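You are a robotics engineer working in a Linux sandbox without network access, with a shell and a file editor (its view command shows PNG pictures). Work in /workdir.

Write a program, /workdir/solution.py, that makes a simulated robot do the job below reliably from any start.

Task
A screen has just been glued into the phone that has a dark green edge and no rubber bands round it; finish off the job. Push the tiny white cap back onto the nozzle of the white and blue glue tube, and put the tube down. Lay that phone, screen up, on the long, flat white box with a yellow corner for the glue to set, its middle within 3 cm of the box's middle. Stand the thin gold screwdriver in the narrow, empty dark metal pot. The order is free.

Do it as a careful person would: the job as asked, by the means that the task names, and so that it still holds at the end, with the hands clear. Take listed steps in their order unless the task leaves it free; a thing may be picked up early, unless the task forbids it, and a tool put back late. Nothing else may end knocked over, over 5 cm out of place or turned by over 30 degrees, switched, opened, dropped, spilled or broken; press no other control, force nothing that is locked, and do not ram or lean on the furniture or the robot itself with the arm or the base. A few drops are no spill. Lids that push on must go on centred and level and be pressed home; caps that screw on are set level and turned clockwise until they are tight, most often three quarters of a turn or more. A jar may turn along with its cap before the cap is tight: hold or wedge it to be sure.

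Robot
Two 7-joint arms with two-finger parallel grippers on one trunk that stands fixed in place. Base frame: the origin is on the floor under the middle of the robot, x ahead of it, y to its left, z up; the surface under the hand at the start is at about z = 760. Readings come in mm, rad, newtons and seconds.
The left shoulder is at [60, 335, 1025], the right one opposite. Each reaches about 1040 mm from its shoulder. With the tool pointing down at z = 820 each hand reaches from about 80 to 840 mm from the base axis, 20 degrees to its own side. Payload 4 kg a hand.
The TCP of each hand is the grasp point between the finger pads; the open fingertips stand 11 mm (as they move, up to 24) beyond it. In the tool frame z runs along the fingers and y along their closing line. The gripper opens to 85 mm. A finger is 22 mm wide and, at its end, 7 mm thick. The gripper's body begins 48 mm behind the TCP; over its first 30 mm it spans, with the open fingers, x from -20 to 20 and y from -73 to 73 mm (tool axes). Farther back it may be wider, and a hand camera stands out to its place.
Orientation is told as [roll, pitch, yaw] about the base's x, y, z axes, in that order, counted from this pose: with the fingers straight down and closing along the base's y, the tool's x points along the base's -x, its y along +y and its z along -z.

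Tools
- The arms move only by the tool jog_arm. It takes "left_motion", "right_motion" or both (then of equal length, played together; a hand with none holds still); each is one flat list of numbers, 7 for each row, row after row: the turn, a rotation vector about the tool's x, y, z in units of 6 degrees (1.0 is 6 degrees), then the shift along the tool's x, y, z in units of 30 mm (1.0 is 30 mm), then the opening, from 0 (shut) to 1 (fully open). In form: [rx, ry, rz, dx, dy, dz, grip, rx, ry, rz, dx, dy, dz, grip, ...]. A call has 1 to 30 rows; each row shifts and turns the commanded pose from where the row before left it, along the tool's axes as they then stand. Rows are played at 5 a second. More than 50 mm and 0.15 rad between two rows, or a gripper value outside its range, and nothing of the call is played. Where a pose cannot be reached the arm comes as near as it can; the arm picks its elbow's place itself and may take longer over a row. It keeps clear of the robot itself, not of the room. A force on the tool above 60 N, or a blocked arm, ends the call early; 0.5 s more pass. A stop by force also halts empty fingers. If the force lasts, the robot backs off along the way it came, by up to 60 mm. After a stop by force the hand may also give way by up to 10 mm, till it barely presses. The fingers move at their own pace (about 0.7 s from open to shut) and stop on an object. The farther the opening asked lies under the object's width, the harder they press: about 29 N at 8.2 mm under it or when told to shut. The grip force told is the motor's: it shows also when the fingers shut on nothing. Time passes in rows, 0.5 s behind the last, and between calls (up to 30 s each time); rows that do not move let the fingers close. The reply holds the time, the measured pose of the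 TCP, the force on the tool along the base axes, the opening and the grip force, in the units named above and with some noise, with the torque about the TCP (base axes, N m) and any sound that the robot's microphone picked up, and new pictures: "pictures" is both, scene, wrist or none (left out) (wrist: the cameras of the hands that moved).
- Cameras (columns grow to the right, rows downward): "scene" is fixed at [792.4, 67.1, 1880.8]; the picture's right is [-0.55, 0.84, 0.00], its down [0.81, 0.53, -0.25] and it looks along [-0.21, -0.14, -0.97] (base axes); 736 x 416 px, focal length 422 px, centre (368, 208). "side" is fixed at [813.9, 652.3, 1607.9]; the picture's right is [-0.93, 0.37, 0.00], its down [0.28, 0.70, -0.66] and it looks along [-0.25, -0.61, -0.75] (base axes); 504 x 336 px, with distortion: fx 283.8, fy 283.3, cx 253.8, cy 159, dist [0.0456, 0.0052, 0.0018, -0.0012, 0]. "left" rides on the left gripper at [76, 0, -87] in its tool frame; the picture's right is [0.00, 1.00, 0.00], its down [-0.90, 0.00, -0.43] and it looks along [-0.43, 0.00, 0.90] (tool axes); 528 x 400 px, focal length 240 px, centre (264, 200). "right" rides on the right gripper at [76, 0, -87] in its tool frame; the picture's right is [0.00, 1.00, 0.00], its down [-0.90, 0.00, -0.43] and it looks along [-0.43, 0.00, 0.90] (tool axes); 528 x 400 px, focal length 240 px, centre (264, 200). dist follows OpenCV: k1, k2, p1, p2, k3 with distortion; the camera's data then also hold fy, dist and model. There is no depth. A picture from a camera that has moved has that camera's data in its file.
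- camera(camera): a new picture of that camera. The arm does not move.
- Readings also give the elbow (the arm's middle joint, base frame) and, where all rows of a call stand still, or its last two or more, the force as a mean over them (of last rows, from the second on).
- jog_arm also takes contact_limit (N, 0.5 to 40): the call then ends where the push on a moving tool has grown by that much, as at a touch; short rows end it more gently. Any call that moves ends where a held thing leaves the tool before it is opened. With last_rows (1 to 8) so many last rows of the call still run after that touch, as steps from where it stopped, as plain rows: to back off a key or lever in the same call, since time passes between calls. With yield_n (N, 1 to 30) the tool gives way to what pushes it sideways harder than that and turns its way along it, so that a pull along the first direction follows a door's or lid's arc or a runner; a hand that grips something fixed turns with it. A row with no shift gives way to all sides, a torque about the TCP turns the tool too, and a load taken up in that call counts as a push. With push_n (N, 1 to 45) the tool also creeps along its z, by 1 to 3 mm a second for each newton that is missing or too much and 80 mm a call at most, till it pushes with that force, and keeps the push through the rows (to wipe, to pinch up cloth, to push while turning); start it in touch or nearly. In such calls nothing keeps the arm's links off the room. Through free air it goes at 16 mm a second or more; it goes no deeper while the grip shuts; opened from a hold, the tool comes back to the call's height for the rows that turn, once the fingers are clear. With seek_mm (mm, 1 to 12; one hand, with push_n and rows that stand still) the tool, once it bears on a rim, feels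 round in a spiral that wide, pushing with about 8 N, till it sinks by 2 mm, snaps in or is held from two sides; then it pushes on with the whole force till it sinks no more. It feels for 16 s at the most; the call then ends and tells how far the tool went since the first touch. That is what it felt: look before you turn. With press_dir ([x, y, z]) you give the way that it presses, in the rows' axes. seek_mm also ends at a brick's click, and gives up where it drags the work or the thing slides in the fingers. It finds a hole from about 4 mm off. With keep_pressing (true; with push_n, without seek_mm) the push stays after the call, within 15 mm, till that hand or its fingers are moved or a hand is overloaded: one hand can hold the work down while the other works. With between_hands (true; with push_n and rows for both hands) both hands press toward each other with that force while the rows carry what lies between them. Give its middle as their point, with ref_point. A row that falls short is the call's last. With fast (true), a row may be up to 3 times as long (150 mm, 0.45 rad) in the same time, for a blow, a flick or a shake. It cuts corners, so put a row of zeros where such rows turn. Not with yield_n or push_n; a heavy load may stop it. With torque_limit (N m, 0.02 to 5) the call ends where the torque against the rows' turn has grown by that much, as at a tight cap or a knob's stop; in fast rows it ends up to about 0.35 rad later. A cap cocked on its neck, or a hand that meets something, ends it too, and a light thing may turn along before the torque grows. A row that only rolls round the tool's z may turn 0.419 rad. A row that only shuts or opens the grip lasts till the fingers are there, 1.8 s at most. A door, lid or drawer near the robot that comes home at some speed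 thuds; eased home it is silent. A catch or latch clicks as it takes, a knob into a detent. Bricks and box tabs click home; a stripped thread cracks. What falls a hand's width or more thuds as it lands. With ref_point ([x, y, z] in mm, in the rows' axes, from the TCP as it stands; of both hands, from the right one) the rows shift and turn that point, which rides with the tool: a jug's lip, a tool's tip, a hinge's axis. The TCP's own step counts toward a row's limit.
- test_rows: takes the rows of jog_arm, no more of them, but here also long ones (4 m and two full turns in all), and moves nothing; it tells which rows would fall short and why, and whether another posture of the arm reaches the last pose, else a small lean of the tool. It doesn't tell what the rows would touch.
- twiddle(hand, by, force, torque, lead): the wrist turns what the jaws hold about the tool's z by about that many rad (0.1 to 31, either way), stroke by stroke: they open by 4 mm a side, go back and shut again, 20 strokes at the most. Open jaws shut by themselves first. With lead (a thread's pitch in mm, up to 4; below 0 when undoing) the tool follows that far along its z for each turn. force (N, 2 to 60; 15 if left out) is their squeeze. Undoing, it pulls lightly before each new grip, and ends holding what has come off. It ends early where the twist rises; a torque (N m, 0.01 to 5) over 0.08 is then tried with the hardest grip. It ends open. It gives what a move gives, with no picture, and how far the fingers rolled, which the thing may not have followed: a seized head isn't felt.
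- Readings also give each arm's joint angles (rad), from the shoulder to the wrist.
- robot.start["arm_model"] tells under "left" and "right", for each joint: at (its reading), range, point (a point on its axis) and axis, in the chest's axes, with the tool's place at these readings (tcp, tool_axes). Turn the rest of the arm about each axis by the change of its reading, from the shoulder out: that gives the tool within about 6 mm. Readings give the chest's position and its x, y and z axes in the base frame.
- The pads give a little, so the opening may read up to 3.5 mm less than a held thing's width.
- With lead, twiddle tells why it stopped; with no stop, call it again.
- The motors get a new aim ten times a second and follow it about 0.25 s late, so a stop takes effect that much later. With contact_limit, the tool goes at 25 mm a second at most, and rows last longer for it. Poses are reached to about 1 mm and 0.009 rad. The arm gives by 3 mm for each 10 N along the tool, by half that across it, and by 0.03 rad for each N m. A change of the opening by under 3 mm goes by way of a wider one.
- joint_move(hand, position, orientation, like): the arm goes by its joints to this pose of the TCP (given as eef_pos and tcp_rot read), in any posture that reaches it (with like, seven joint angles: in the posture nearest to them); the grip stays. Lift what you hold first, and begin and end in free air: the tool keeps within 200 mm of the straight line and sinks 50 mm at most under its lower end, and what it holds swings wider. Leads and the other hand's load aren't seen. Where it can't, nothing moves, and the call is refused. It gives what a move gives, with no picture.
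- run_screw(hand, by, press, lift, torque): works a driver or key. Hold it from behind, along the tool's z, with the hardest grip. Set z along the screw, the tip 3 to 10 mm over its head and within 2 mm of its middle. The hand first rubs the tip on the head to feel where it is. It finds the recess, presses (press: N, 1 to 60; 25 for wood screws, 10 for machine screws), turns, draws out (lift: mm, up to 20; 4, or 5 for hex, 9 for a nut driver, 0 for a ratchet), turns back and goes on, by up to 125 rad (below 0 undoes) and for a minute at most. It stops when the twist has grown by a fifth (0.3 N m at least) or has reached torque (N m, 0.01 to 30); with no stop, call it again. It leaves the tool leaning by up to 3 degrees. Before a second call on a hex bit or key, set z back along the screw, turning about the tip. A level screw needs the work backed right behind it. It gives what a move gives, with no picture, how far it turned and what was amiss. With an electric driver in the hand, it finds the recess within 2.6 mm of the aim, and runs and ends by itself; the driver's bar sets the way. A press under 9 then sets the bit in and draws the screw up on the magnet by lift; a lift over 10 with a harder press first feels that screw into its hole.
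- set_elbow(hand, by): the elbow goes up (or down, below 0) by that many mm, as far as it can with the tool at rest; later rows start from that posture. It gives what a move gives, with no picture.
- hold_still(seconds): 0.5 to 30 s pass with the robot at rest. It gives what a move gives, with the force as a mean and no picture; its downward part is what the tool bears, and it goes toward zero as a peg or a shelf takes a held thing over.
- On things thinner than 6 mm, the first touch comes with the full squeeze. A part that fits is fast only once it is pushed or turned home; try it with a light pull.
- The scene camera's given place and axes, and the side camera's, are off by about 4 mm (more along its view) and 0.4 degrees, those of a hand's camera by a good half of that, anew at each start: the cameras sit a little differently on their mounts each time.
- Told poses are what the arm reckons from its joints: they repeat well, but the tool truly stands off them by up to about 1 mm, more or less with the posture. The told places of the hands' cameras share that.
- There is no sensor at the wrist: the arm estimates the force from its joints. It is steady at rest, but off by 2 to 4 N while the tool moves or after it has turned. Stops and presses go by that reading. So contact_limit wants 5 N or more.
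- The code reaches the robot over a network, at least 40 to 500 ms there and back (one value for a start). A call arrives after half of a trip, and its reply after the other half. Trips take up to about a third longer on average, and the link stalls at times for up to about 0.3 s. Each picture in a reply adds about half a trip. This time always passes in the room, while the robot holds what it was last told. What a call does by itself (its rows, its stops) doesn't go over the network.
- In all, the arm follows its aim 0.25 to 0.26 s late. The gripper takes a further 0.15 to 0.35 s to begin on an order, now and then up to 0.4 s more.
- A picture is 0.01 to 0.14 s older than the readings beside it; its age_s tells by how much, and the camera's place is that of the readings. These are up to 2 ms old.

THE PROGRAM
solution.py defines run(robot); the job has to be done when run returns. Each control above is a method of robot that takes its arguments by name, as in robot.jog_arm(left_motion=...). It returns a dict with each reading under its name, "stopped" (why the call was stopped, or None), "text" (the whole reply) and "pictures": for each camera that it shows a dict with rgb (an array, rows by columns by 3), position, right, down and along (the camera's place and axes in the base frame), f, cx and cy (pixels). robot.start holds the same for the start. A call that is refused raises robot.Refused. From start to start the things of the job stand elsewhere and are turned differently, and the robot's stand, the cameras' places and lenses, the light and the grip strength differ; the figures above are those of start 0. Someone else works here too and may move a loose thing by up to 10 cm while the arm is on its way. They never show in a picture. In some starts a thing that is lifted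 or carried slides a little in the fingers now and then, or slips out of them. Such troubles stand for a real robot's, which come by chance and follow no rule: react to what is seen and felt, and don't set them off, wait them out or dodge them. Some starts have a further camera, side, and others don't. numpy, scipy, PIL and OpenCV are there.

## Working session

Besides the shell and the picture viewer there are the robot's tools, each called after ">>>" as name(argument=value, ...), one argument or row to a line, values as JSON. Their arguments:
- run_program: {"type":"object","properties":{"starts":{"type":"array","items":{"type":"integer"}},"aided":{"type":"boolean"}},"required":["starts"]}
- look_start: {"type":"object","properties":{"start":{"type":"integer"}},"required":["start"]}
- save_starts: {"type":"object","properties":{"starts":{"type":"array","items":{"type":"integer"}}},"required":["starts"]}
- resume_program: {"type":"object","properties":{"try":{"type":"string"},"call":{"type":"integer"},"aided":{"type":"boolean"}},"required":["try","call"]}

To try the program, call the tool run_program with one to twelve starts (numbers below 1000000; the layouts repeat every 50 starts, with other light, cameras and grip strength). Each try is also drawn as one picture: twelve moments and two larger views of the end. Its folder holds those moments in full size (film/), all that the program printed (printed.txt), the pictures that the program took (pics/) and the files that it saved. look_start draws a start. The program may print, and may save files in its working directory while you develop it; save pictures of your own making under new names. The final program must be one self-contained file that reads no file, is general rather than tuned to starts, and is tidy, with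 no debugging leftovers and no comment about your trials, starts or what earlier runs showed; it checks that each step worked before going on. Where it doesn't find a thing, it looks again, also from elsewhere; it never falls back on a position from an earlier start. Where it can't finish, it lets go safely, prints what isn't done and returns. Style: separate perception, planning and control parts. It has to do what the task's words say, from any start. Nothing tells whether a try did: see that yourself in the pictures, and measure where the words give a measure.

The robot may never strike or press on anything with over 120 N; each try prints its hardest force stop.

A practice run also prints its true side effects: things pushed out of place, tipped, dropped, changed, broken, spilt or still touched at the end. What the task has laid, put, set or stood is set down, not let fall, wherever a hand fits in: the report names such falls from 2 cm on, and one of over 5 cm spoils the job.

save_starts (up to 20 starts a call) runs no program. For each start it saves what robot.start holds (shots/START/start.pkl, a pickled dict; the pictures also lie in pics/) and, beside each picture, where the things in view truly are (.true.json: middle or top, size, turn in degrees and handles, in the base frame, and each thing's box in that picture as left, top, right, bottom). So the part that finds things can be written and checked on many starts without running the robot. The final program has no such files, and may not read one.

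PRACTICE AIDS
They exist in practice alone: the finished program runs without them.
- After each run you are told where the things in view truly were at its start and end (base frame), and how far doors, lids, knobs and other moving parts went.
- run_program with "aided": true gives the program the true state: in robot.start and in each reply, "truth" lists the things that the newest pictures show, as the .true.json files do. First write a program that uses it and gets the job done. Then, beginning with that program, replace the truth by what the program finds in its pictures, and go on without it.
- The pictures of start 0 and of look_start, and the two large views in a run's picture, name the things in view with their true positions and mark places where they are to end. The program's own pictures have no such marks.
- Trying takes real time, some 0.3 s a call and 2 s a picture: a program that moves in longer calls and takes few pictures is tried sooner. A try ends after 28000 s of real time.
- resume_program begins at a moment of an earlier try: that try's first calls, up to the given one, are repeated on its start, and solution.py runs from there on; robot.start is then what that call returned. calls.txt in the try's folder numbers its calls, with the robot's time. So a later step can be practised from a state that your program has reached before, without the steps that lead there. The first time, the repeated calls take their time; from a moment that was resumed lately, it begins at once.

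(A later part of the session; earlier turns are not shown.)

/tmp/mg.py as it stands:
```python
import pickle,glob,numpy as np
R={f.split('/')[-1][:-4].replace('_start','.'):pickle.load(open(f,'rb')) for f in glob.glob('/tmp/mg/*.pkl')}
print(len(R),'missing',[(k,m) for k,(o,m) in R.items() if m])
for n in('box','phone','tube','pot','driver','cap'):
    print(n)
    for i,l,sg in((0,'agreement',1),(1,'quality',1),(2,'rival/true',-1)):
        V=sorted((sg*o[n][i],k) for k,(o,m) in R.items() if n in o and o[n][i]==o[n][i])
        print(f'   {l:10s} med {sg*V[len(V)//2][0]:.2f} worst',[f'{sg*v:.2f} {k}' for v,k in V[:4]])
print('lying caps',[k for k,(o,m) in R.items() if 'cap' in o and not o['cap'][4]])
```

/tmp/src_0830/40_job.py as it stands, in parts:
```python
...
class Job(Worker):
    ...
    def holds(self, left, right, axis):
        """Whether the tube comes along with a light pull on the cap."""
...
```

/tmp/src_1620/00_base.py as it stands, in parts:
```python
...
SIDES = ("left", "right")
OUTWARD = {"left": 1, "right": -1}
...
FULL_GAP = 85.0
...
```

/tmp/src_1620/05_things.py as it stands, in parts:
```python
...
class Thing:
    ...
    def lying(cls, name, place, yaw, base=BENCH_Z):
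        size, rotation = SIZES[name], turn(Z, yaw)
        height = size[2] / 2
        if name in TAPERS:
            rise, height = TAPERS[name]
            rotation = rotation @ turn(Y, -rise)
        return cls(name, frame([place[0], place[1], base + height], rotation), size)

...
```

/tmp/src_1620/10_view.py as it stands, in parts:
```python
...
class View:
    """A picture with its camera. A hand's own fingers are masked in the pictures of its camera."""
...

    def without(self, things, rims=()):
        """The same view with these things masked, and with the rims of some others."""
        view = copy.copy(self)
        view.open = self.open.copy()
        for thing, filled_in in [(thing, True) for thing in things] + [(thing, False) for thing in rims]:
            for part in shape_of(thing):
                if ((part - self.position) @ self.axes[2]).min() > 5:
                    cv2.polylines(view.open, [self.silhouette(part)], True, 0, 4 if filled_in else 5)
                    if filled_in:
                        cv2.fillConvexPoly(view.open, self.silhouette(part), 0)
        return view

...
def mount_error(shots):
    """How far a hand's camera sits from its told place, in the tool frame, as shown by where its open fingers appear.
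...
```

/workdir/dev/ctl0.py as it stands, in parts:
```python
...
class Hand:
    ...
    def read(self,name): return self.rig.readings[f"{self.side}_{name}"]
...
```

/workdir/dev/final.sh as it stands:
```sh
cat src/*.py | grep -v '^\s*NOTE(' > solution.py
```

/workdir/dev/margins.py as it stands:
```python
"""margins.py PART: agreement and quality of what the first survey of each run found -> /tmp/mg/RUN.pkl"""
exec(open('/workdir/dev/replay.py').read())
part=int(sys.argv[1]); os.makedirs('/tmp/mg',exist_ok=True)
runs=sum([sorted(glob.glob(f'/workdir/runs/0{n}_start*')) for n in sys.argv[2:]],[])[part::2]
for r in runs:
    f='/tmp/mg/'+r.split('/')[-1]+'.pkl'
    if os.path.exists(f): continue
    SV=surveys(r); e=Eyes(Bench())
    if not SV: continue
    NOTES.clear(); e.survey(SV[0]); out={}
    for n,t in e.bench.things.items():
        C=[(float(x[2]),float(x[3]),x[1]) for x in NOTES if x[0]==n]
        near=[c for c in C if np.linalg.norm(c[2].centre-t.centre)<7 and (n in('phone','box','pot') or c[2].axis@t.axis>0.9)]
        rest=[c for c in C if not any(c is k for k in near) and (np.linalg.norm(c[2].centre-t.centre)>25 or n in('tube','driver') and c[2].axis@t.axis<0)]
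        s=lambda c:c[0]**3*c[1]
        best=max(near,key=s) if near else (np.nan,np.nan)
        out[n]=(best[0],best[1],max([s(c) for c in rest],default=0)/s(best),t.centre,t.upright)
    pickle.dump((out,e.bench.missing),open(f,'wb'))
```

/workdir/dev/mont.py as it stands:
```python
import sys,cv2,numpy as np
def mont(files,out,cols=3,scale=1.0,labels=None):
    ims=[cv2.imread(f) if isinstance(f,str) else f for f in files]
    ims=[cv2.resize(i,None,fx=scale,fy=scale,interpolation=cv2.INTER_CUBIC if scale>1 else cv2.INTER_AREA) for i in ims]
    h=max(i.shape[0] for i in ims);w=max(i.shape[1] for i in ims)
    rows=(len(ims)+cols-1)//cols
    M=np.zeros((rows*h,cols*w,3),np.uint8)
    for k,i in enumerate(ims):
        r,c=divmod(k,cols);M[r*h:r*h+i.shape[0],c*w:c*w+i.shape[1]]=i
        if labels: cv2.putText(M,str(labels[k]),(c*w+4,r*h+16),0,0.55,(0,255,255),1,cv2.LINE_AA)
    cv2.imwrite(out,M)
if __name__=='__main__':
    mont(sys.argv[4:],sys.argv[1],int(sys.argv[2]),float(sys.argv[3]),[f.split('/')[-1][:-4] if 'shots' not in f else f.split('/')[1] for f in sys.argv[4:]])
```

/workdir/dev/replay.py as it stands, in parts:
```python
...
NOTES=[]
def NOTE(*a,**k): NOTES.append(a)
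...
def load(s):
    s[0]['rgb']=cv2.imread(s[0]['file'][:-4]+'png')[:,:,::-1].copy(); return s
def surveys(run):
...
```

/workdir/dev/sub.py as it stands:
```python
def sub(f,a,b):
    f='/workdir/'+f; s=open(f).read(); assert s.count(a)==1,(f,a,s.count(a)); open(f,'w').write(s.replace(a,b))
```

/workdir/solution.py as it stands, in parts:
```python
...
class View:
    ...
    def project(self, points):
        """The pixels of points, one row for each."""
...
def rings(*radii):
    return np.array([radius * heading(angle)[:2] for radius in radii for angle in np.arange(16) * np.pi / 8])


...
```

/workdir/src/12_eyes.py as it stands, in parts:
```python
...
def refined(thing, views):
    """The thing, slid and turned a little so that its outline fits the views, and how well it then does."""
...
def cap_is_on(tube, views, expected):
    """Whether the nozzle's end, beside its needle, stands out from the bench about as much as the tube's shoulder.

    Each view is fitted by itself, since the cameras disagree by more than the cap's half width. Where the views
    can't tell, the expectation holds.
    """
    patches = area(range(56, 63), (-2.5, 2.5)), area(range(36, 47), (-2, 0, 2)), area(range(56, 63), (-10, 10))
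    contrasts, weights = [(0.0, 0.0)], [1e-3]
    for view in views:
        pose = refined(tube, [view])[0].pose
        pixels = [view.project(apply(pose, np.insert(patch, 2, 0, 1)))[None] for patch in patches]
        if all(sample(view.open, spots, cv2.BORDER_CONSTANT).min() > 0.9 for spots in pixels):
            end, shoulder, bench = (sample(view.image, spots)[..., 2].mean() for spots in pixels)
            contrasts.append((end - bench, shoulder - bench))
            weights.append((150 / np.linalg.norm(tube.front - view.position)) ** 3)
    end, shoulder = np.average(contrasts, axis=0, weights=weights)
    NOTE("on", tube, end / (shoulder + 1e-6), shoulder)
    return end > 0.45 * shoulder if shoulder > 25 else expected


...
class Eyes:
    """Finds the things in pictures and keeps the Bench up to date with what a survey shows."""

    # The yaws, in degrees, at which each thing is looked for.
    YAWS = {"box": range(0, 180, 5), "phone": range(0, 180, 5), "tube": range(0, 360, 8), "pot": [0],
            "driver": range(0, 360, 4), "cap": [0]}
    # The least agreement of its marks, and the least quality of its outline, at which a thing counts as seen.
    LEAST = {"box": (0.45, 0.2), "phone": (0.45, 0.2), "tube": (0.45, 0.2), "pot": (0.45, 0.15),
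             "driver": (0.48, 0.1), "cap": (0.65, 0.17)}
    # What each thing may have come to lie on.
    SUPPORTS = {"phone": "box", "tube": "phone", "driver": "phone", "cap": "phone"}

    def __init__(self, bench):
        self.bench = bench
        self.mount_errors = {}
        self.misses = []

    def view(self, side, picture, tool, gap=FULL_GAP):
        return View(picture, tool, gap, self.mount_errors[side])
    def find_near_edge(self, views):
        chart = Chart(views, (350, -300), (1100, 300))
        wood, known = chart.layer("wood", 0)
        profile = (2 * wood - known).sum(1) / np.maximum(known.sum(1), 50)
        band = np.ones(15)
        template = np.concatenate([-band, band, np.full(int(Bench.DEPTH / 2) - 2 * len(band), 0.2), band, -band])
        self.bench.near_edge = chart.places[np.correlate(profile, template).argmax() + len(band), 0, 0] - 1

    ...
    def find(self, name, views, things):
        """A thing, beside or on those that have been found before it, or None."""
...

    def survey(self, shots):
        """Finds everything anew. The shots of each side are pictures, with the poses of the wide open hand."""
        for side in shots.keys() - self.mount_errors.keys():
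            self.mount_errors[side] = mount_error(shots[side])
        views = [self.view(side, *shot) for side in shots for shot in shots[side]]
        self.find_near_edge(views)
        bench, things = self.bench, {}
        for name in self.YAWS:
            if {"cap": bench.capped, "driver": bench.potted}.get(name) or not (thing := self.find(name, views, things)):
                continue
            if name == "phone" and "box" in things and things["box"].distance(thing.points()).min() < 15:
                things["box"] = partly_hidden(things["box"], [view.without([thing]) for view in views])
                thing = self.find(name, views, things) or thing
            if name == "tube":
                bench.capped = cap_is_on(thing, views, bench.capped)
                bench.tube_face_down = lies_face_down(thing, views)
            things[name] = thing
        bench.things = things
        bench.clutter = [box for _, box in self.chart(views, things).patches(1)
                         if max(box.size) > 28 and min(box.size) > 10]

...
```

View /tmp/a.png

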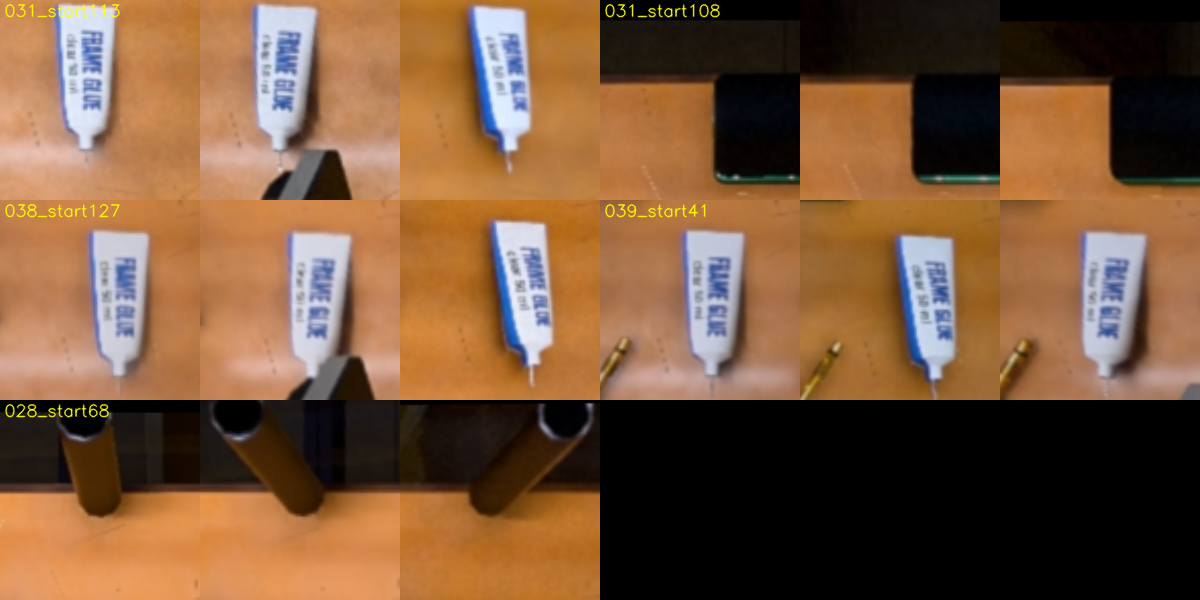

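```bash
cd /workdir && python3 -c "
import json;print(json.dumps(json.load(open('shots/113/pics/000_scene.true.json')))[:900])"; cat > /tmp/c7.py <<'E'
exec(open('/workdir/dev/replay.py').read())
part=int(sys.argv[1])
for r in sum([sorted(glob.glob(f'/workdir/runs/0{n}_start*')) for n in(31,33,38,39)],[])[part::2]:
    st=r.split('start')[-1]; s=surveys(r)[0]
    T={}
    for f in glob.glob(f'/workdir/shots/{st}/pics/*.true.json'):
        j=json.load(open(f)); j=j.get('things',j) if isinstance(j,dict) else j
        for t in (j.values() if isinstance(j,dict) else j):
            if isinstance(t,dict) and 'name' in t: T[t['name']]=t
    c=T['glue tube'].get('centre',T['glue tube'].get('middle')); tube=Thing.lying('tube',c,np.pi); line=f'{st:4s}'; E={}
    for side in SIDES:
        m=mount_error(s[side])
        for key,mm in(('cal',m),('raw',0*m)):
            V=[View(*sh,FULL_GAP,mm) for sh in s[side]]
            V=sorted(V,key=lambda v:np.linalg.norm(v.position-tube.centre))[:2]
            E[side,key]=(refined(refined(tube,V)[0],V)[0].centre-tube.centre)[:2]
        line+=f" {side[0]} m={m.round(1)} cal={E[side,'cal'].round(1)} raw={E[side,'raw'].round(1)}"
    print(line,'D cal %.1f raw %.1f'%tuple(np.linalg.norm(E['left',k]-E['right',k]) for k in('cal','raw')),flush=True)
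E
export OMP_NUM_THREADS=1 OPENBLAS_NUM_THREADS=1; (python3 /tmp/c7.py 0 > /tmp/o0 & python3 /tmp/c7.py 1 > /tmp/o1; wait); cat /tmp/o0 /tmp/o1 | sed 's/  */ /g'
```

```text
{"time_s": 0.0, "things": [{"name": "glue tube", "centre": [699.0, -111.0, 768.0], "size": [42.0, 24.0, 102.0], "yaw": -90.0, "tilt": 84, "foot_top_z": [749.0, 788.0], "box": [295, 179, 329, 202]}, {"name": "green phone", "centre": [617.0, 63.0, 764.0], "size": [158.0, 74.0, 8.0], "yaw": -90.0, "tilt": 0, "foot_top_z": [760.0, 768.0], "box": [339, 196, 383, 247]}, {"name": "screen box", "centre": [831.0, 408.0, 769.0], "size": [190.0, 95.0, 18.0], "yaw": -147.0, "tilt": 0, "foot_top_z": [760.0, 778.0], "box": [321, 321, 386, 408]}, {"name": "pentalobe screwdriver", "centre": [725.0, 37.0, 764.0], "size": [100.0, 7.0, 8.0], "yaw": -60.0, "tilt": 0, "foot_top_z": [760.0, 768.0], "box": [312, 222, 339, 238]}, {"name": "steel pot", "centre": [609.0, -282.0, 795.0], "size": [32.0, 32.0, 70.0], "yaw": 65.0, "tilt": 0, "foot_top_z": [760.0, 830.0], "box": [305, 124, 318, 144]}]}
108 l m=[-0.2 -2. 0.4] cal=[ 4. -1.5] raw=[ 3.7 -3.5] r m=[ 1.6 1.4 -2.4] cal=[-3.8 -0. ] raw=[-4.6 0.4] D cal 8.0 raw 9.2
110 l m=[-1.2 -0.6 2.2] cal=[-1.3 2.1] raw=[-0.5 -0.7] r m=[ 2. 3. -3.4] cal=[ 1. -2.4] raw=[-0.2 0.7] D cal 5.0 raw 1.5
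112 l m=[-0.6 -0.2 3.6] cal=[ 2.1 -0.1] raw=[ 2.6 -3.6] r m=[-2.6 -1.6 1.2] cal=[-0.4 1.2] raw=[ 2.1 -0.2] D cal 2.8 raw 3.4
114 l m=[-3.6 -3.6 0.8] cal=[-0.8 2.6] raw=[ 2.8 -2.9] r m=[ 0.2 0.6 -0.8] cal=[ 0.6 -1. ] raw=[ 1. -0.5] D cal 4.0 raw 3.0
116 l m=[ 3.8 -1.4 -0.4] cal=[1.5 2.1] raw=[-2.1 2.1] r m=[0.6 2. 0.2] cal=[-0.8 -0. ] raw=[-1.5 1.8] D cal 3.1 raw 0.6
118 l m=[ 1. -0.6 -1.6] cal=[-2.5 -1.9] raw=[-3.3 -1.1] r m=[ 1.8 -1. 4.2] cal=[ 2. -1.1] raw=[-1. -1.5] D cal 4.6 raw 2.4
121 l m=[-2. 2.2 3. ] cal=[0. 1.4] raw=[1.9 0.5] r m=[ 0.7 -0. -0.8] cal=[1.8 0.2] raw=[1.5 0. ] D cal 2.2 raw 0.6
130 l m=[-1. 0.8 -1.2] cal=[1.2 2.6] raw=[2.9 3.7] r m=[-0.2 -0.6 -0. ] cal=[ 0.9 -1.6] raw=[ 0.9 -2.3] D cal 4.3 raw 6.3
155 l m=[ 1.6 -1.4 -0.8] cal=[1.9 4.9] raw=[0.3 4.5] r m=[-0.2 -1.8 -1.5] cal=[-2.2 0.7] raw=[-1.2 -1.1] D cal 5.8 raw 5.8
102 l m=[-5. 0.2 -0.4] cal=[-0.5 0.1] raw=[ 4.7 -1.1] r m=[-1.6 0.2 3.4] cal=[ 3.1 -1.8] raw=[ 3.4 -0.7] D cal 4.1 raw 1.4
119 l m=[ 0.7 0.8 -4.4] cal=[ 2.6 -1.1] raw=[3.1 2.5] r m=[-3. 0.4 -0.2] cal=[-0.2 2.2] raw=[2.9 3.2] D cal 4.3 raw 0.8
122 l m=[ 2.2 0.6 -5.5] cal=[-3.4 -1.9] raw=[-4.1 2.1] r m=[ 2. -0.6 1. ] cal=[-0.3 1. ] raw=[-2.7 0.2] D cal 4.2 raw 2.4
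125 l m=[2.8 0.4 0.2] cal=[ 1.5 -3.1] raw=[-1.3 -2.3] r m=[-3.6 0.2 -0.8] cal=[-0.6 0.6] raw=[3.3 1.6] D cal 4.3 raw 6.0
127 l m=[-2. -1.8 2. ] cal=[5.9 2.9] raw=[ 7.9 -0.3] r m=[ 1.4 1. -1.1] cal=[-2.2 3.5] raw=[-3.4 4.3] D cal 8.1 raw 12.2
35 l m=[-3.2 0.6 0.2] cal=[-2.9 1.3] raw=[0.3 0.9] r m=[-0.2 -0. -0.8] cal=[ 0.3 -0.4] raw=[ 0.8 -0.5] D cal 3.6 raw 1.4
37 l m=[-1.4 0.6 0.5] cal=[-2.8 0.6] raw=[-1.6 0.2] r m=[ 0.8 -0.2 -1.4] cal=[ 1.4 -2.4] raw=[ 0.6 -2.2] D cal 5.2 raw 3.3
39 l m=[4.8 0.2 1.4] cal=[ 3.6 -0.7] raw=[-1.7 0.5] r m=[-0.4 1.8 -3. ] cal=[-1.3 0.4] raw=[-0.1 1.1] D cal 5.0 raw 1.7
41 l m=[-1.4 3.4 0.9] cal=[-0.9 -3.1] raw=[ 0.4 -1. ] r m=[1.6 1. 5.4] cal=[1.9 4.3] raw=[-1. 6.9] D cal 8.0 raw 8.0
43 l m=[ 2.6 -2.2 -1.2] cal=[1.2 0.6] raw=[-1.3 0.2] r m=[ 2.2 -0.2 1. ] cal=[-1.2 1.4] raw=[-3.6 1. ] D cal 2.5 raw 2.5
45 l m=[ 2.2 0.8 -2. ] cal=[ 1.5 -0.7] raw=[-0.5 1.7] r m=[ 0.8 0.4 -1. ] cal=[-0.2 2.3] raw=[-1. 2.2] D cal 3.5 raw 0.8
109 l m=[ 0.8 -2.2 2. ] cal=[3.1 4.1] raw=[1.6 0.7] r m=[-0. -1.6 0.8] cal=[-0.1 -0. ] raw=[-0.4 -1.2] D cal 5.2 raw 2.8
111 l m=[-0.2 0.6 -1.1] cal=[-4.5 0.5] raw=[-4.1 2.1] r m=[-1.2 -0.6 2. ] cal=[ 1.9 -2.2] raw=[ 2.3 -1.8] D cal 6.9 raw 7.5
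113 l m=[ 1. 1.8 -3.6] cal=[ 1.1 -3.9] raw=[0.7 0.5] r m=[ 4. -1. -3.] cal=[2.3 5. ] raw=[-1. 3.] D cal 9.0 raw 3.1
115 l m=[-1.6 -1.2 -0.6] cal=[0.7 1.7] raw=[2.7 0.1] r m=[ 1.6 0.6 -3.8] cal=[2.8 1.8] raw=[1.8 1.5] D cal 2.1 raw 1.7
117 l m=[ 0.7 -2.8 -4. ] cal=[1.7 2.1] raw=[1.7 2.1] r m=[-2. 2. 3.2] cal=[-1. 0.6] raw=[-0.3 3.4] D cal 3.0 raw 2.4
84 l m=[-0.2 -0. 1.8] cal=[-0.5 4.9] raw=[-0.9 3.7] r m=[ 1.2 2.4 -3.6] cal=[ 1.4 -0.5] raw=[1. 1.5] D cal 5.7 raw 2.8
123 l m=[-3.2 -1.8 2.8] cal=[1.9 2.9] raw=[ 4.7 -1.9] r m=[ 2. -0.6 -2.8] cal=[0.5 1.2] raw=[-1. 0.3] D cal 2.2 raw 6.2
154 l m=[ 0.4 3.4 -1.1] cal=[0.7 0.1] raw=[0.7 4.1] r m=[ 1.4 -1.2 -4.4] cal=[1.2 2.7] raw=[1. 0.7] D cal 2.7 raw 3.4
165 l m=[-1.4 -0.4 3.6] cal=[0.3 1.7] raw=[ 1.1 -1.5] r m=[-0.8 1. -0.8] cal=[ 2.8 -1.4] raw=[ 3.5 -0.4] D cal 4.0 raw 2.6
106 l m=[ 0.4 -0.4 2.6] cal=[ 3.1 -0.2] raw=[ 2.3 -2.2] r m=[ 1.4 -2.8 1.4] cal=[-2.6 1.2] raw=[-4.6 -1.4] D cal 5.9 raw 6.9
120 l m=[-4.6 -0.2 0.2] cal=[-1.3 1.7] raw=[3.5 0.1] r m=[-3.4 0.2 1. ] cal=[1. 1.] raw=[4. 1.7] D cal 2.4 raw 1.7
124 l m=[-0.6 1.4 -0.8] cal=[ 2.7 -1.9] raw=[3.5 0.1] r m=[-3. -0. -0.4] cal=[2.9 0.4] raw=[5.7 1. ] D cal 2.3 raw 2.3
126 l m=[-1.6 0.6 -2.5] cal=[-1.6 -0.2] raw=[0.3 1.7] r m=[ 3. 0.2 -5.2] cal=[ 3.1 -1.6] raw=[ 1. -1.3] D cal 4.9 raw 3.0
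128 l m=[ 1.2 0.2 -4. ] cal=[1.5 4.5] raw=[1.1 8.1] r m=[-2.8 1.2 1.2] cal=[-1. -0.4] raw=[1.5 2. ] D cal 5.5 raw 6.1
36 l m=[-0.8 -0.2 3.1] cal=[ 0.2 -0.4] raw=[ 0.5 -3.3] r m=[ 3.4 2.6 -1. ] cal=[3.1 0.8] raw=[-0.2 3.1] D cal 3.2 raw 6.4
38 l m=[-3.6 -0.2 3.6] cal=[-0.8 4.6] raw=[2.6 0.2] r m=[ 5.6 -0.2 -4.6] cal=[-0.5 -0.3] raw=[-5.3 -1. ] D cal 4.9 raw 8.0
40 l m=[-0. -2.2 -2.6] cal=[ 0.5 -0.3] raw=[ 1.1 -0.7] r m=[-0.5 0.4 -2.8] cal=[ 1.9 -3.7] raw=[ 3. -3.3] D cal 3.7 raw 3.2
42 l m=[ 2.4 -0.6 -3.1] cal=[ 0.5 -0.3] raw=[-0.9 1.7] r m=[ 5.2 -0.8 -5.9] cal=[-2.2 1.5] raw=[-5.7 -2.1] D cal 3.3 raw 6.1
44 l m=[-2.3 1. 1.3] cal=[-0.9 -3.5] raw=[ 1.6 -4.3] r m=[0.8 1. 3.4] cal=[0.4 1.5] raw=[-1.4 3.7] D cal 5.2 raw 8.5
46 l m=[ 1. -1.8 2. ] cal=[ 3.1 -1.9] raw=[ 1.5 -4.7] r m=[-0. 0.6 0.7] cal=[1.1 2.8] raw=[0.8 3.6] D cal 5.1 raw 8.4
```

```bash
cd /workdir
mv /tmp/mg /tmp/mg_old; python3 - <<'E'
exec(open('dev/sub.py').read())
f='src/12_eyes.py'
sub(f,'''        self.mount_errors = {}
        self.misses = []
''','''        self.mount_errors = {}
        self.disagreement = np.zeros(3)
        self.misses = []
''')
sub(f,'''    def survey(self, shots):
        """Finds everything anew. The shots of each side are pictures, with the poses of the wide open hand."""
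        for side in shots.keys() - self.mount_errors.keys():
            self.mount_errors[side] = mount_error(shots[side])
        views = [self.view(side, *shot) for side in shots for shot in shots[side]]
        self.find_near_edge(views)
''','''    def calibrate(self, shots):
        """Finds how each hand's camera sits on its mount, and how far apart the two then see the tube."""
        self.mount_errors = {side: mount_error(shots[side]) for side in SIDES}
        left, right = ([self.view(side, *shot) for shot in shots[side]] for side in SIDES)
        self.find_near_edge(left + right)
        if tube := self.find("tube", right, {}):
            seen_from_left, quality = refined(refined(tube, left)[0], left)
            NOTE("align", tube, quality, seen_from_left.centre - tube.centre)
            if quality > self.LEAST["tube"][1]:
                self.disagreement = seen_from_left.centre - tube.centre

    def survey(self, shots):
        """Finds everything anew. The shots of each side are pictures, with the poses of the wide open hand."""
        if not self.mount_errors:
            self.calibrate(shots)
        views = [self.view(side, *shot).moved(-OUTWARD[side] * self.disagreement / 2)
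                 for side in SIDES for shot in shots[side]]
        self.find_near_edge(views)
''')
sub(f,'"pot": (0.45, 0.15)','"pot": (0.45, 0.07)')
sub('src/10_view.py','''    def without(self, things, rims=()):''','''    def moved(self, by):
        """The same picture, taken to be seen from a little aside."""
        view = copy.copy(self)
        view.position = self.position + by
        return view

    def without(self, things, rims=()):''')
sub('dev/margins.py',"NOTES.clear(); e.survey(SV[0]); out={}","NOTES.clear(); e.calibrate(SV[0]); al=[x[1:] for x in NOTES if x[0]=='align']; NOTES.clear(); e.survey(SV[0]); out={'align':(al[0][0].centre,al[0][1],al[0][2]) if al else None}")
E
export OMP_NUM_THREADS=1 OPENBLAS_NUM_THREADS=1; for p in 0 1; do nohup python3 dev/margins.py $p 39 38 31 33 27 28 30 32 > /tmp/mg$p.txt 2>&1 & done
cat >> /tmp/mg.py <<'E'
import json
O={f.split('/')[-1][:-4].replace('_start','.'):pickle.load(open(f,'rb')) for f in glob.glob('/tmp/mg_old/*.pkl')}
NM={'glue tube':'tube','green phone':'phone','screen box':'box','pentalobe screwdriver':'driver','steel pot':'pot','glue cap':'cap'}
def truth(k):
    T={}
    for f in glob.glob(f"/workdir/shots/{int(k.split('.')[1])%50}/pics/*.true.json"):
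        for t in json.load(open(f))['things']:
            if t['name'] in NM: T[NM[t['name']]]=np.array(t['centre'])
    return T
for n in NM.values():
    E=[(np.linalg.norm((O[k][0][n][3]-T[n])[:2]),np.linalg.norm((R[k][0][n][3]-T[n])[:2]),k) for k in R if k in O for T in [truth(k)] if n in T and n in O[k][0] and n in R[k][0]]
    a=np.array([e[:2] for e in E]); print(n,len(E),'error old/new rms',np.sqrt((a**2).mean(0)).round(1),'max',a.max(0).round(1),E[a[:,1].argmax()][2])
A=[(o['align'],k) for k,(o,m) in R.items()]
print('no align',[k for a,k in A if a is None],'quality',sorted((round(float(a[1]),2),k) for a,k in A if a)[:4],'size',sorted((round(float(np.linalg.norm(a[2])),1),k) for a,k in A if a)[-4:],'tube err',sorted((round(float(np.linalg.norm(a[0]-truth(k)['tube'])),1),k) for a,k in A if a)[-2:])
E
sleep 560; python3 /tmp/mg.py; cat /tmp/mg0.txt /tmp/mg1.txt
```

```text
82 missing []
box
   agreement  med 0.92 worst ['0.78 027.61', '0.78 032.61', '0.82 030.80', '0.82 032.80']
   quality    med 0.38 worst ['0.26 030.80', '0.26 027.59', '0.26 032.80', '0.28 031.109']
   rival/true med 0.13 worst ['0.36 030.52', '0.34 038.102', '0.32 030.104', '0.32 028.78']
phone
   agreement  med 0.95 worst ['0.72 027.66', '0.75 038.126', '0.76 031.116', '0.76 028.76']
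   quality    med 0.57 worst ['0.36 030.81', '0.37 027.31', '0.38 033.155', '0.39 030.101']
   rival/true med 0.09 worst ['0.21 033.155', '0.21 032.73', '0.21 032.105', '0.20 030.105']
tube
   agreement  med 0.89 worst ['0.76 030.103', '0.85 031.118', '0.85 039.42', '0.86 031.116']
   quality    med 0.43 worst ['0.34 030.103', '0.39 030.81', '0.40 032.73', '0.40 033.154']
   rival/true med 0.51 worst ['0.60 030.103', '0.58 031.115', '0.55 033.165', '0.54 027.65']
pot
   agreement  med 0.87 worst ['0.71 028.68', '0.75 032.61', '0.75 027.61', '0.75 027.62']
   quality    med 0.35 worst ['0.12 028.68', '0.17 031.118', '0.25 031.116', '0.27 028.76']
   rival/true med 0.00 worst ['0.20 039.38', '0.20 031.110', '0.19 038.106', '0.19 031.112']
driver
   agreement  med 0.75 worst ['0.61 030.104', '0.61 033.130', '0.62 027.62', '0.64 030.100']
   quality    med 0.24 worst ['0.18 028.76', '0.19 028.71', '0.19 030.103', '0.19 032.71']
   rival/true med 0.00 worst ['0.23 030.103', '0.20 031.84', '0.20 030.84', '0.17 031.111']
cap
   agreement  med 0.91 worst ['0.76 039.46', '0.77 031.117', '0.79 039.35', '0.80 039.41']
   quality    med 0.32 worst ['0.24 028.76', '0.25 030.103', '0.26 028.71', '0.27 032.71']
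   rival/true med 0.04 worst ['0.64 028.70', '0.45 030.103', '0.38 038.122', '0.35 031.116']
lying caps []
tube 72 error old/new rms [2.1 1.8] max [6.  3.6] 038.127
phone 72 error old/new rms [2.2 1.7] max [4.8 3.6] 038.127
box 72 error old/new rms [2.6 1.9] max [5.  4.3] 038.127
driver 70 error old/new rms [2.5 2.2] max [6.6 4.2] 030.80
pot 71 error old/new rms [2.5 2. ] max [5.7 6.4] 031.118
cap 47 error old/new rms [18.7  1.6] max [127.3   3.1] 028.70
no align [] quality [(0.39, '027.65'), (0.39, '039.38'), (0.4, '028.77'), (0.4, '030.80')] size [(8.1, '031.108'), (8.3, '038.127'), (8.6, '039.41'), (9.6, '031.113')] tube err [(5.4, '027.65'), (6.2, '031.113')]
```

```bash
cd /workdir && python3 - <<'E'
exec(open('dev/sub.py').read())
sub('src/12_eyes.py','''    Each view is fitted by itself, since the cameras disagree by more than the cap's half width. Where the views
    can't tell, the expectation holds.
''','''    Each view is fitted by itself, as the cap is hardly wider than the cameras' errors. Where the views can't tell,
    the expectation holds.
''')
E
sh dev/final.sh && awk 'length>120' solution.py | wc -l && grep -c "NOTE" solution.py; diff dev/solution_038.py solution.py; python3 -m pyflakes solution.py 2>/dev/null; cp -r src /tmp/src_1745
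```

```text
0
0
253a254,259
>     def moved(self, by):
>         """The same picture, taken to be seen from a little aside."""
>         view = copy.copy(self)
>         view.position = self.position + by
>         return view
> 
590,592c596
<     """Whether the nozzle ends in something pale that is wider than its needle."""
<     def pale(aside):
<         return cue_at(views, "pale", apply(tube.pose, np.insert(area(range(55, 62), (-aside, aside)), 2, 0, 1)))
---
>     """Whether the nozzle's end, beside its needle, stands out from the bench about as much as the tube's shoulder.
594c598,611
<     return pale(3.5) - pale(11) > (0.36 if expected else 0.46)
---
>     Each view is fitted by itself, as the cap is hardly wider than the cameras' errors. Where the views can't tell,
>     the expectation holds.
>     """
>     patches = area(range(56, 63), (-2.5, 2.5)), area(range(36, 47), (-2, 0, 2)), area(range(56, 63), (-10, 10))
>     contrasts, weights = [(0.0, 0.0)], [1e-3]
>     for view in views:
>         pose = refined(tube, [view])[0].pose
>         pixels = [view.project(apply(pose, np.insert(patch, 2, 0, 1)))[None] for patch in patches]
>         if all(sample(view.open, spots, cv2.BORDER_CONSTANT).min() > 0.9 for spots in pixels):
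>             end, shoulder, bench = (sample(view.image, spots)[..., 2].mean() for spots in pixels)
>             contrasts.append((end - bench, shoulder - bench))
>             weights.append((150 / np.linalg.norm(tube.front - view.position)) ** 3)
>     end, shoulder = np.average(contrasts, axis=0, weights=weights)
>     return end > 0.45 * shoulder if shoulder > 25 else expected
603c620
<     return middle > 0.04 and ends < 0.17 * middle
---
>     return middle > 0.04 and ends < 0.12 * middle
622c639
<     LEAST = {"box": (0.45, 0.2), "phone": (0.45, 0.2), "tube": (0.45, 0.2), "pot": (0.45, 0.15),
---
>     LEAST = {"box": (0.45, 0.2), "phone": (0.45, 0.2), "tube": (0.45, 0.2), "pot": (0.45, 0.07),
629a647
>         self.disagreement = np.zeros(3)
676a695,704
>     def calibrate(self, shots):
>         """Finds how each hand's camera sits on its mount, and how far apart the two then see the tube."""
>         self.mount_errors = {side: mount_error(shots[side]) for side in SIDES}
>         left, right = ([self.view(side, *shot) for shot in shots[side]] for side in SIDES)
>         self.find_near_edge(left + right)
>         if tube := self.find("tube", right, {}):
>             seen_from_left, quality = refined(refined(tube, left)[0], left)
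>             if quality > self.LEAST["tube"][1]:
>                 self.disagreement = seen_from_left.centre - tube.centre
> 
679,681c707,710
<         for side in shots.keys() - self.mount_errors.keys():
<             self.mount_errors[side] = mount_error(shots[side])
<         views = [self.view(side, *shot) for side in shots for shot in shots[side]]
---
>         if not self.mount_errors:
>             self.calibrate(shots)
>         views = [self.view(side, *shot).moved(-OUTWARD[side] * self.disagreement / 2)
>                  for side in SIDES for shot in shots[side]]
```

>>> run_program(
  starts=[44,113,127,41,68,70],
  aided=false,
)

```text
start 44: the program ran to its end; ended at 268 s after 124 calls; force stops 0; side effects: none; picture: runs/043_start44/film.png
truly, at the start (base frame, mm): glue tube middle [700.0, -61.0, 768.0], turned -90.0 degrees; green phone middle [690.0, 100.0, 764.0], turned -90.0 degrees; screen box middle [644.0, 410.0, 769.0], turned -8.0 degrees; pentalobe screwdriver middle [829.0, 87.0, 764.0], turned 73.0 degrees; steel pot middle [611.0, -357.0, 795.0], turned 81.0 degrees; watch display middle [670.0, -280.0, 764.0], turned -90.0 degrees; glue cap middle [680.0, -150.0, 769.0], turned -90.0 degrees
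truly, at the end (base frame, mm): glue tube middle [705.0, -64.0, 768.0], turned -91.0 degrees; green phone middle [644.0, 416.0, 782.0], turned 171.0 degrees; screen box middle [644.0, 410.0, 769.0], turned -8.0 degrees; pentalobe screwdriver middle [610.0, -358.0, 814.0], turned 134.0 degrees; steel pot middle [611.0, -357.0, 795.0], turned 81.0 degrees; board brush middle [700.0, -500.0, 766.0], turned 0.0 degrees; watch display middle [670.0, -280.0, 764.0], turned -90.0 degrees; connector board middle [753.0, -610.0, 766.0], turned -6.0 degrees; camera parts box middle [750.0, -625.0, 772.0], turned -10.0 degrees; camera module middle [747.0, -641.0, 767.0], turned -14.0 degrees
truly, parts that move: solder sucker plunger slides from 0 (shut) to 24 (open) mm: -0 at the start, -0 to -0 on the way, -0 at the end; parts box lid turns from 0 (shut) to 110 (open) degrees: -0 at the start, -0 to -0 on the way, -0 at the end
The job is done.

start 113: the program ran to its end; ended at 359 s after 162 calls; force stops 0; side effects: none; picture: runs/043_start113/film.png
truly, at the start (base frame, mm): glue tube middle [699.0, -111.0, 768.0], turned -90.0 degrees; green phone middle [617.0, 63.0, 764.0], turned -90.0 degrees; screen box middle [831.0, 408.0, 769.0], turned -147.0 degrees; pentalobe screwdriver middle [725.0, 37.0, 764.0], turned -60.0 degrees; steel pot middle [609.0, -282.0, 795.0], turned 65.0 degrees
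truly, at the end (base frame, mm): glue tube middle [700.0, -108.0, 768.0], turned -92.0 degrees; green phone middle [834.0, 409.0, 782.0], turned 33.0 degrees; screen box middle [831.0, 408.0, 769.0], turned -147.0 degrees; pentalobe screwdriver middle [613.0, -286.0, 814.0], turned -44.0 degrees; steel pot middle [609.0, -282.0, 795.0], turned 65.0 degrees; watch display middle [670.0, -330.0, 764.0], turned -90.0 degrees; board brush middle [700.0, -550.0, 766.0], turned 0.0 degrees
truly, parts that move: solder sucker plunger slides from 0 (shut) to 24 (open) mm: -0 at the start, -0 to -0 on the way, -0 at the end; booster volt dial turns from 0 (shut) to 270 (open) degrees: 0 at the start, 0 to 0 on the way, 0 at the end; pull-out tray slides from 0 (shut) to 800 (open) mm: 0 at the start, 0 to 0 on the way, 0 at the end
Trying again: the phone is not where it was.
Trying again: the phone is not in the fingers.
The job is done.

start 127: the program ran to its end; ended at 271 s after 126 calls; force stops 0; side effects: none; picture: runs/043_start127/film.png
truly, at the start (base frame, mm): glue tube middle [749.0, -111.0, 768.0], turned -90.0 degrees; green phone middle [877.0, 79.0, 764.0], turned -90.0 degrees; screen box middle [812.0, 423.0, 769.0], turned -71.0 degrees; pentalobe screwdriver middle [742.0, 25.0, 764.0], turned -91.0 degrees; steel pot middle [662.0, -390.0, 795.0], turned 77.0 degrees
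truly, at the end (base frame, mm): glue tube middle [749.0, -109.0, 768.0], turned -92.0 degrees; green phone middle [810.0, 426.0, 782.0], turned -59.0 degrees; screen box middle [812.0, 423.0, 769.0], turned -71.0 degrees; pentalobe screwdriver middle [660.0, -395.0, 813.0], turned -112.0 degrees; steel pot middle [662.0, -390.0, 795.0], turned 77.0 degrees; watch display middle [720.0, -330.0, 764.0], turned -90.0 degrees; board brush middle [750.0, -550.0, 766.0], turned 0.0 degrees
truly, parts that move: solder sucker plunger slides from 0 (shut) to 24 (open) mm: -0 at the start, -0 to -0 on the way, -0 at the end; booster volt dial turns from 0 (shut) to 270 (open) degrees: 0 at the start, 0 to 0 on the way, 0 at the end
The job is done.

start 41: the program ran to its end; ended at 285 s after 132 calls; force stops 0; side effects: none; picture: runs/043_start41/film.png
truly, at the start (base frame, mm): glue tube middle [650.0, -61.0, 768.0], turned -90.0 degrees; green phone middle [764.0, 68.0, 764.0], turned -90.0 degrees; screen box middle [686.0, 344.0, 769.0], turned 102.0 degrees; pentalobe screwdriver middle [586.0, 26.0, 764.0], turned -34.0 degrees; steel pot middle [727.0, -394.0, 795.0], turned 43.0 degrees; watch display middle [620.0, -280.0, 764.0], turned -90.0 degrees; glue cap middle [630.0, -150.0, 769.0], turned -90.0 degrees; board brush middle [650.0, -500.0, 766.0], turned 0.0 degrees
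truly, at the end (base frame, mm): glue tube middle [652.0, -60.0, 768.0], turned -89.0 degrees; green phone middle [687.0, 347.0, 782.0], turned -78.0 degrees; screen box middle [686.0, 344.0, 769.0], turned 102.0 degrees; pentalobe screwdriver middle [727.0, -390.0, 814.0], turned -86.0 degrees; steel pot middle [727.0, -394.0, 795.0], turned 43.0 degrees; board brush middle [650.0, -500.0, 766.0], turned 0.0 degrees; watch display middle [620.0, -280.0, 764.0], turned -90.0 degrees; connector board middle [703.0, -610.0, 766.0], turned -6.0 degrees; camera parts box middle [700.0, -625.0, 772.0], turned -10.0 degrees; camera module middle [697.0, -641.0, 767.0], turned -14.0 degrees
truly, parts that move: solder sucker plunger slides from 0 (shut) to 24 (open) mm: -0 at the start, -0 to -0 on the way, -0 at the end
Trying again: the phone is not in the fingers.
The job is done.

start 68: the program ran to its end; ended at 346 s after 149 calls; force stops 0; side effects: none; picture: runs/043_start68/film.png
truly, at the start (base frame, mm): glue tube middle [699.0, -111.0, 768.0], turned -90.0 degrees; green phone middle [723.0, 234.0, 764.0], turned -90.0 degrees; screen box middle [692.0, 419.0, 769.0], turned -167.0 degrees; pentalobe screwdriver middle [620.0, 136.0, 764.0], turned 67.0 degrees; steel pot middle [837.0, -86.0, 795.0], turned -85.0 degrees; glue cap middle [680.0, -200.0, 769.0], turned -90.0 degrees; watch display middle [670.0, -330.0, 764.0], turned -90.0 degrees
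truly, at the end (base frame, mm): glue tube middle [698.0, -109.0, 768.0], turned -94.0 degrees; green phone middle [692.0, 421.0, 782.0], turned -167.0 degrees; screen box middle [692.0, 419.0, 769.0], turned -167.0 degrees; pentalobe screwdriver middle [832.0, -89.0, 814.0], turned -116.0 degrees; steel pot middle [836.0, -86.0, 795.0], turned -86.0 degrees; watch display middle [670.0, -330.0, 764.0], turned -90.0 degrees; board brush middle [700.0, -550.0, 766.0], turned 0.0 degrees; glue cap middle [638.0, -106.0, 774.0], turned -95.0 degrees
truly, parts that move: booster volt dial turns from 0 (shut) to 270 (open) degrees: 0 at the start, 0 to 0 on the way, 0 at the end; solder sucker plunger slides from 0 (shut) to 24 (open) mm: -0 at the start, -0 to -0 on the way, -0 at the end
Trying again: the screwdriver did not go down into the pot.
The job is done.

start 70: the program ran to its end; ended at 281 s after 126 calls; force stops 0; side effects: none; picture: runs/043_start70/film.png
truly, at the start (base frame, mm): glue tube middle [649.0, -111.0, 768.0], turned -90.0 degrees; green phone middle [708.0, 53.0, 764.0], turned -90.0 degrees; screen box middle [625.0, 367.0, 769.0], turned -140.0 degrees; pentalobe screwdriver middle [532.0, -68.0, 764.0], turned -103.0 degrees; steel pot middle [759.0, -237.0, 795.0], turned -28.0 degrees; glue cap middle [630.0, -200.0, 769.0], turned -90.0 degrees; watch display middle [620.0, -330.0, 764.0], turned -90.0 degrees
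truly, at the end (base frame, mm): glue tube middle [647.0, -112.0, 768.0], turned -91.0 degrees; green phone middle [626.0, 365.0, 782.0], turned -140.0 degrees; screen box middle [625.0, 367.0, 769.0], turned -140.0 degrees; pentalobe screwdriver middle [757.0, -237.0, 814.0], turned 68.0 degrees; steel pot middle [759.0, -237.0, 795.0], turned -28.0 degrees; watch display middle [620.0, -330.0, 764.0], turned -90.0 degrees; board brush middle [650.0, -550.0, 766.0], turned 0.0 degrees; glue cap middle [588.0, -112.0, 774.0], turned -92.0 degrees; connector board middle [703.0, -660.0, 766.0], turned -6.0 degrees; camera parts box middle [700.0, -675.0, 772.0], turned -10.0 degrees
truly, parts that move: solder sucker plunger slides from 0 (shut) to 24 (open) mm: -0 at the start, -0 to -0 on the way, -0 at the end; parts box lid turns from 0 (shut) to 110 (open) degrees: -0 at the start, -0 to -0 on the way, -0 at the end; booster volt dial turns from 0 (shut) to 270 (open) degrees: 0 at the start, 0 to 0 on the way, 0 at the end
Trying again: the phone is not where it was.
The job is done.
```

```bash
cd /workdir && cp solution.py dev/solution_043.py
ls runs/043_start68/pics | grep png | tr '\n' ' '; python3 - <<'E'
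exec(open('/workdir/dev/replay.py').read())
sys.path.insert(0,'/workdir/dev')
from mont import mont
r='/workdir/runs/043_start68'
js=sorted(glob.glob(r+'/pics/*.json'),key=lambda f:int(os.path.basename(f).split('_')[0]))
ims=[];N=[]
for j in js:
    if j.endswith(('scene.json','side.json')): continue
    p,tool=load(shot(j))
    if np.linalg.norm(tool[:2,3]-[837,-86])<60 and tool[2,3]>820:
        v=View(p,tool,7); im=p['rgb'][:,:,::-1].copy()
        for z in(760,830):
            cv2.polylines(im,[np.int32(v.project(np.insert(rings(16)+[837,-86],2,z,1)).round())],True,(0,255,0),1)
        ims.append(cv2.resize(im[100:400,114:414],None,fx=1.5,fy=1.5,interpolation=cv2.INTER_CUBIC)); N.append(os.path.basename(j)); print(N[-1],tool[:3,3].round(1),tool[:3,2].round(2))
mont(ims,'/tmp/a.png',3,1.0,N)
E
```

```text
000_left.png 000_right.png 000_scene.png 000_side.png 005_scene.png 007_left.png 010_left.png 012_left.png 016_right.png 019_right.png 021_right.png 026_left.png 028_left.png 036_right.png 039_right.png 047_right.png 048_left.png 072_left.png 074_left.png 085_left.png 088_left.png 105_left.png 107_left.png 109_left.png 114_right.png 116_right.png 119_right.png 125_left.png 127_left.png 139_left.png 141_left.png 145_left.png 150_left.png 154_left.png 156_left.png 162_left.png 169_left.png 171_left.png 173_left.png 176_right.png 179_right.png 181_right.png 085_left.json [820.7 -64.9 950.5] [ 0.26 -0.83 -0.5 ]
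088_left.json [820.  -63.6 939.5] [ 0.26 -0.83 -0.5 ]
139_left.json [822.  -68.9 950.1] [ 0.43 -0.75 -0.5 ]
141_left.json [821.4 -67.1 937.7] [ 0.44 -0.75 -0.49]
145_left.json [822.  -67.2 858.5] [ 0.44 -0.76 -0.48]
150_left.json [805.8 -40.5 896.1] [ 0.44 -0.76 -0.48]
```

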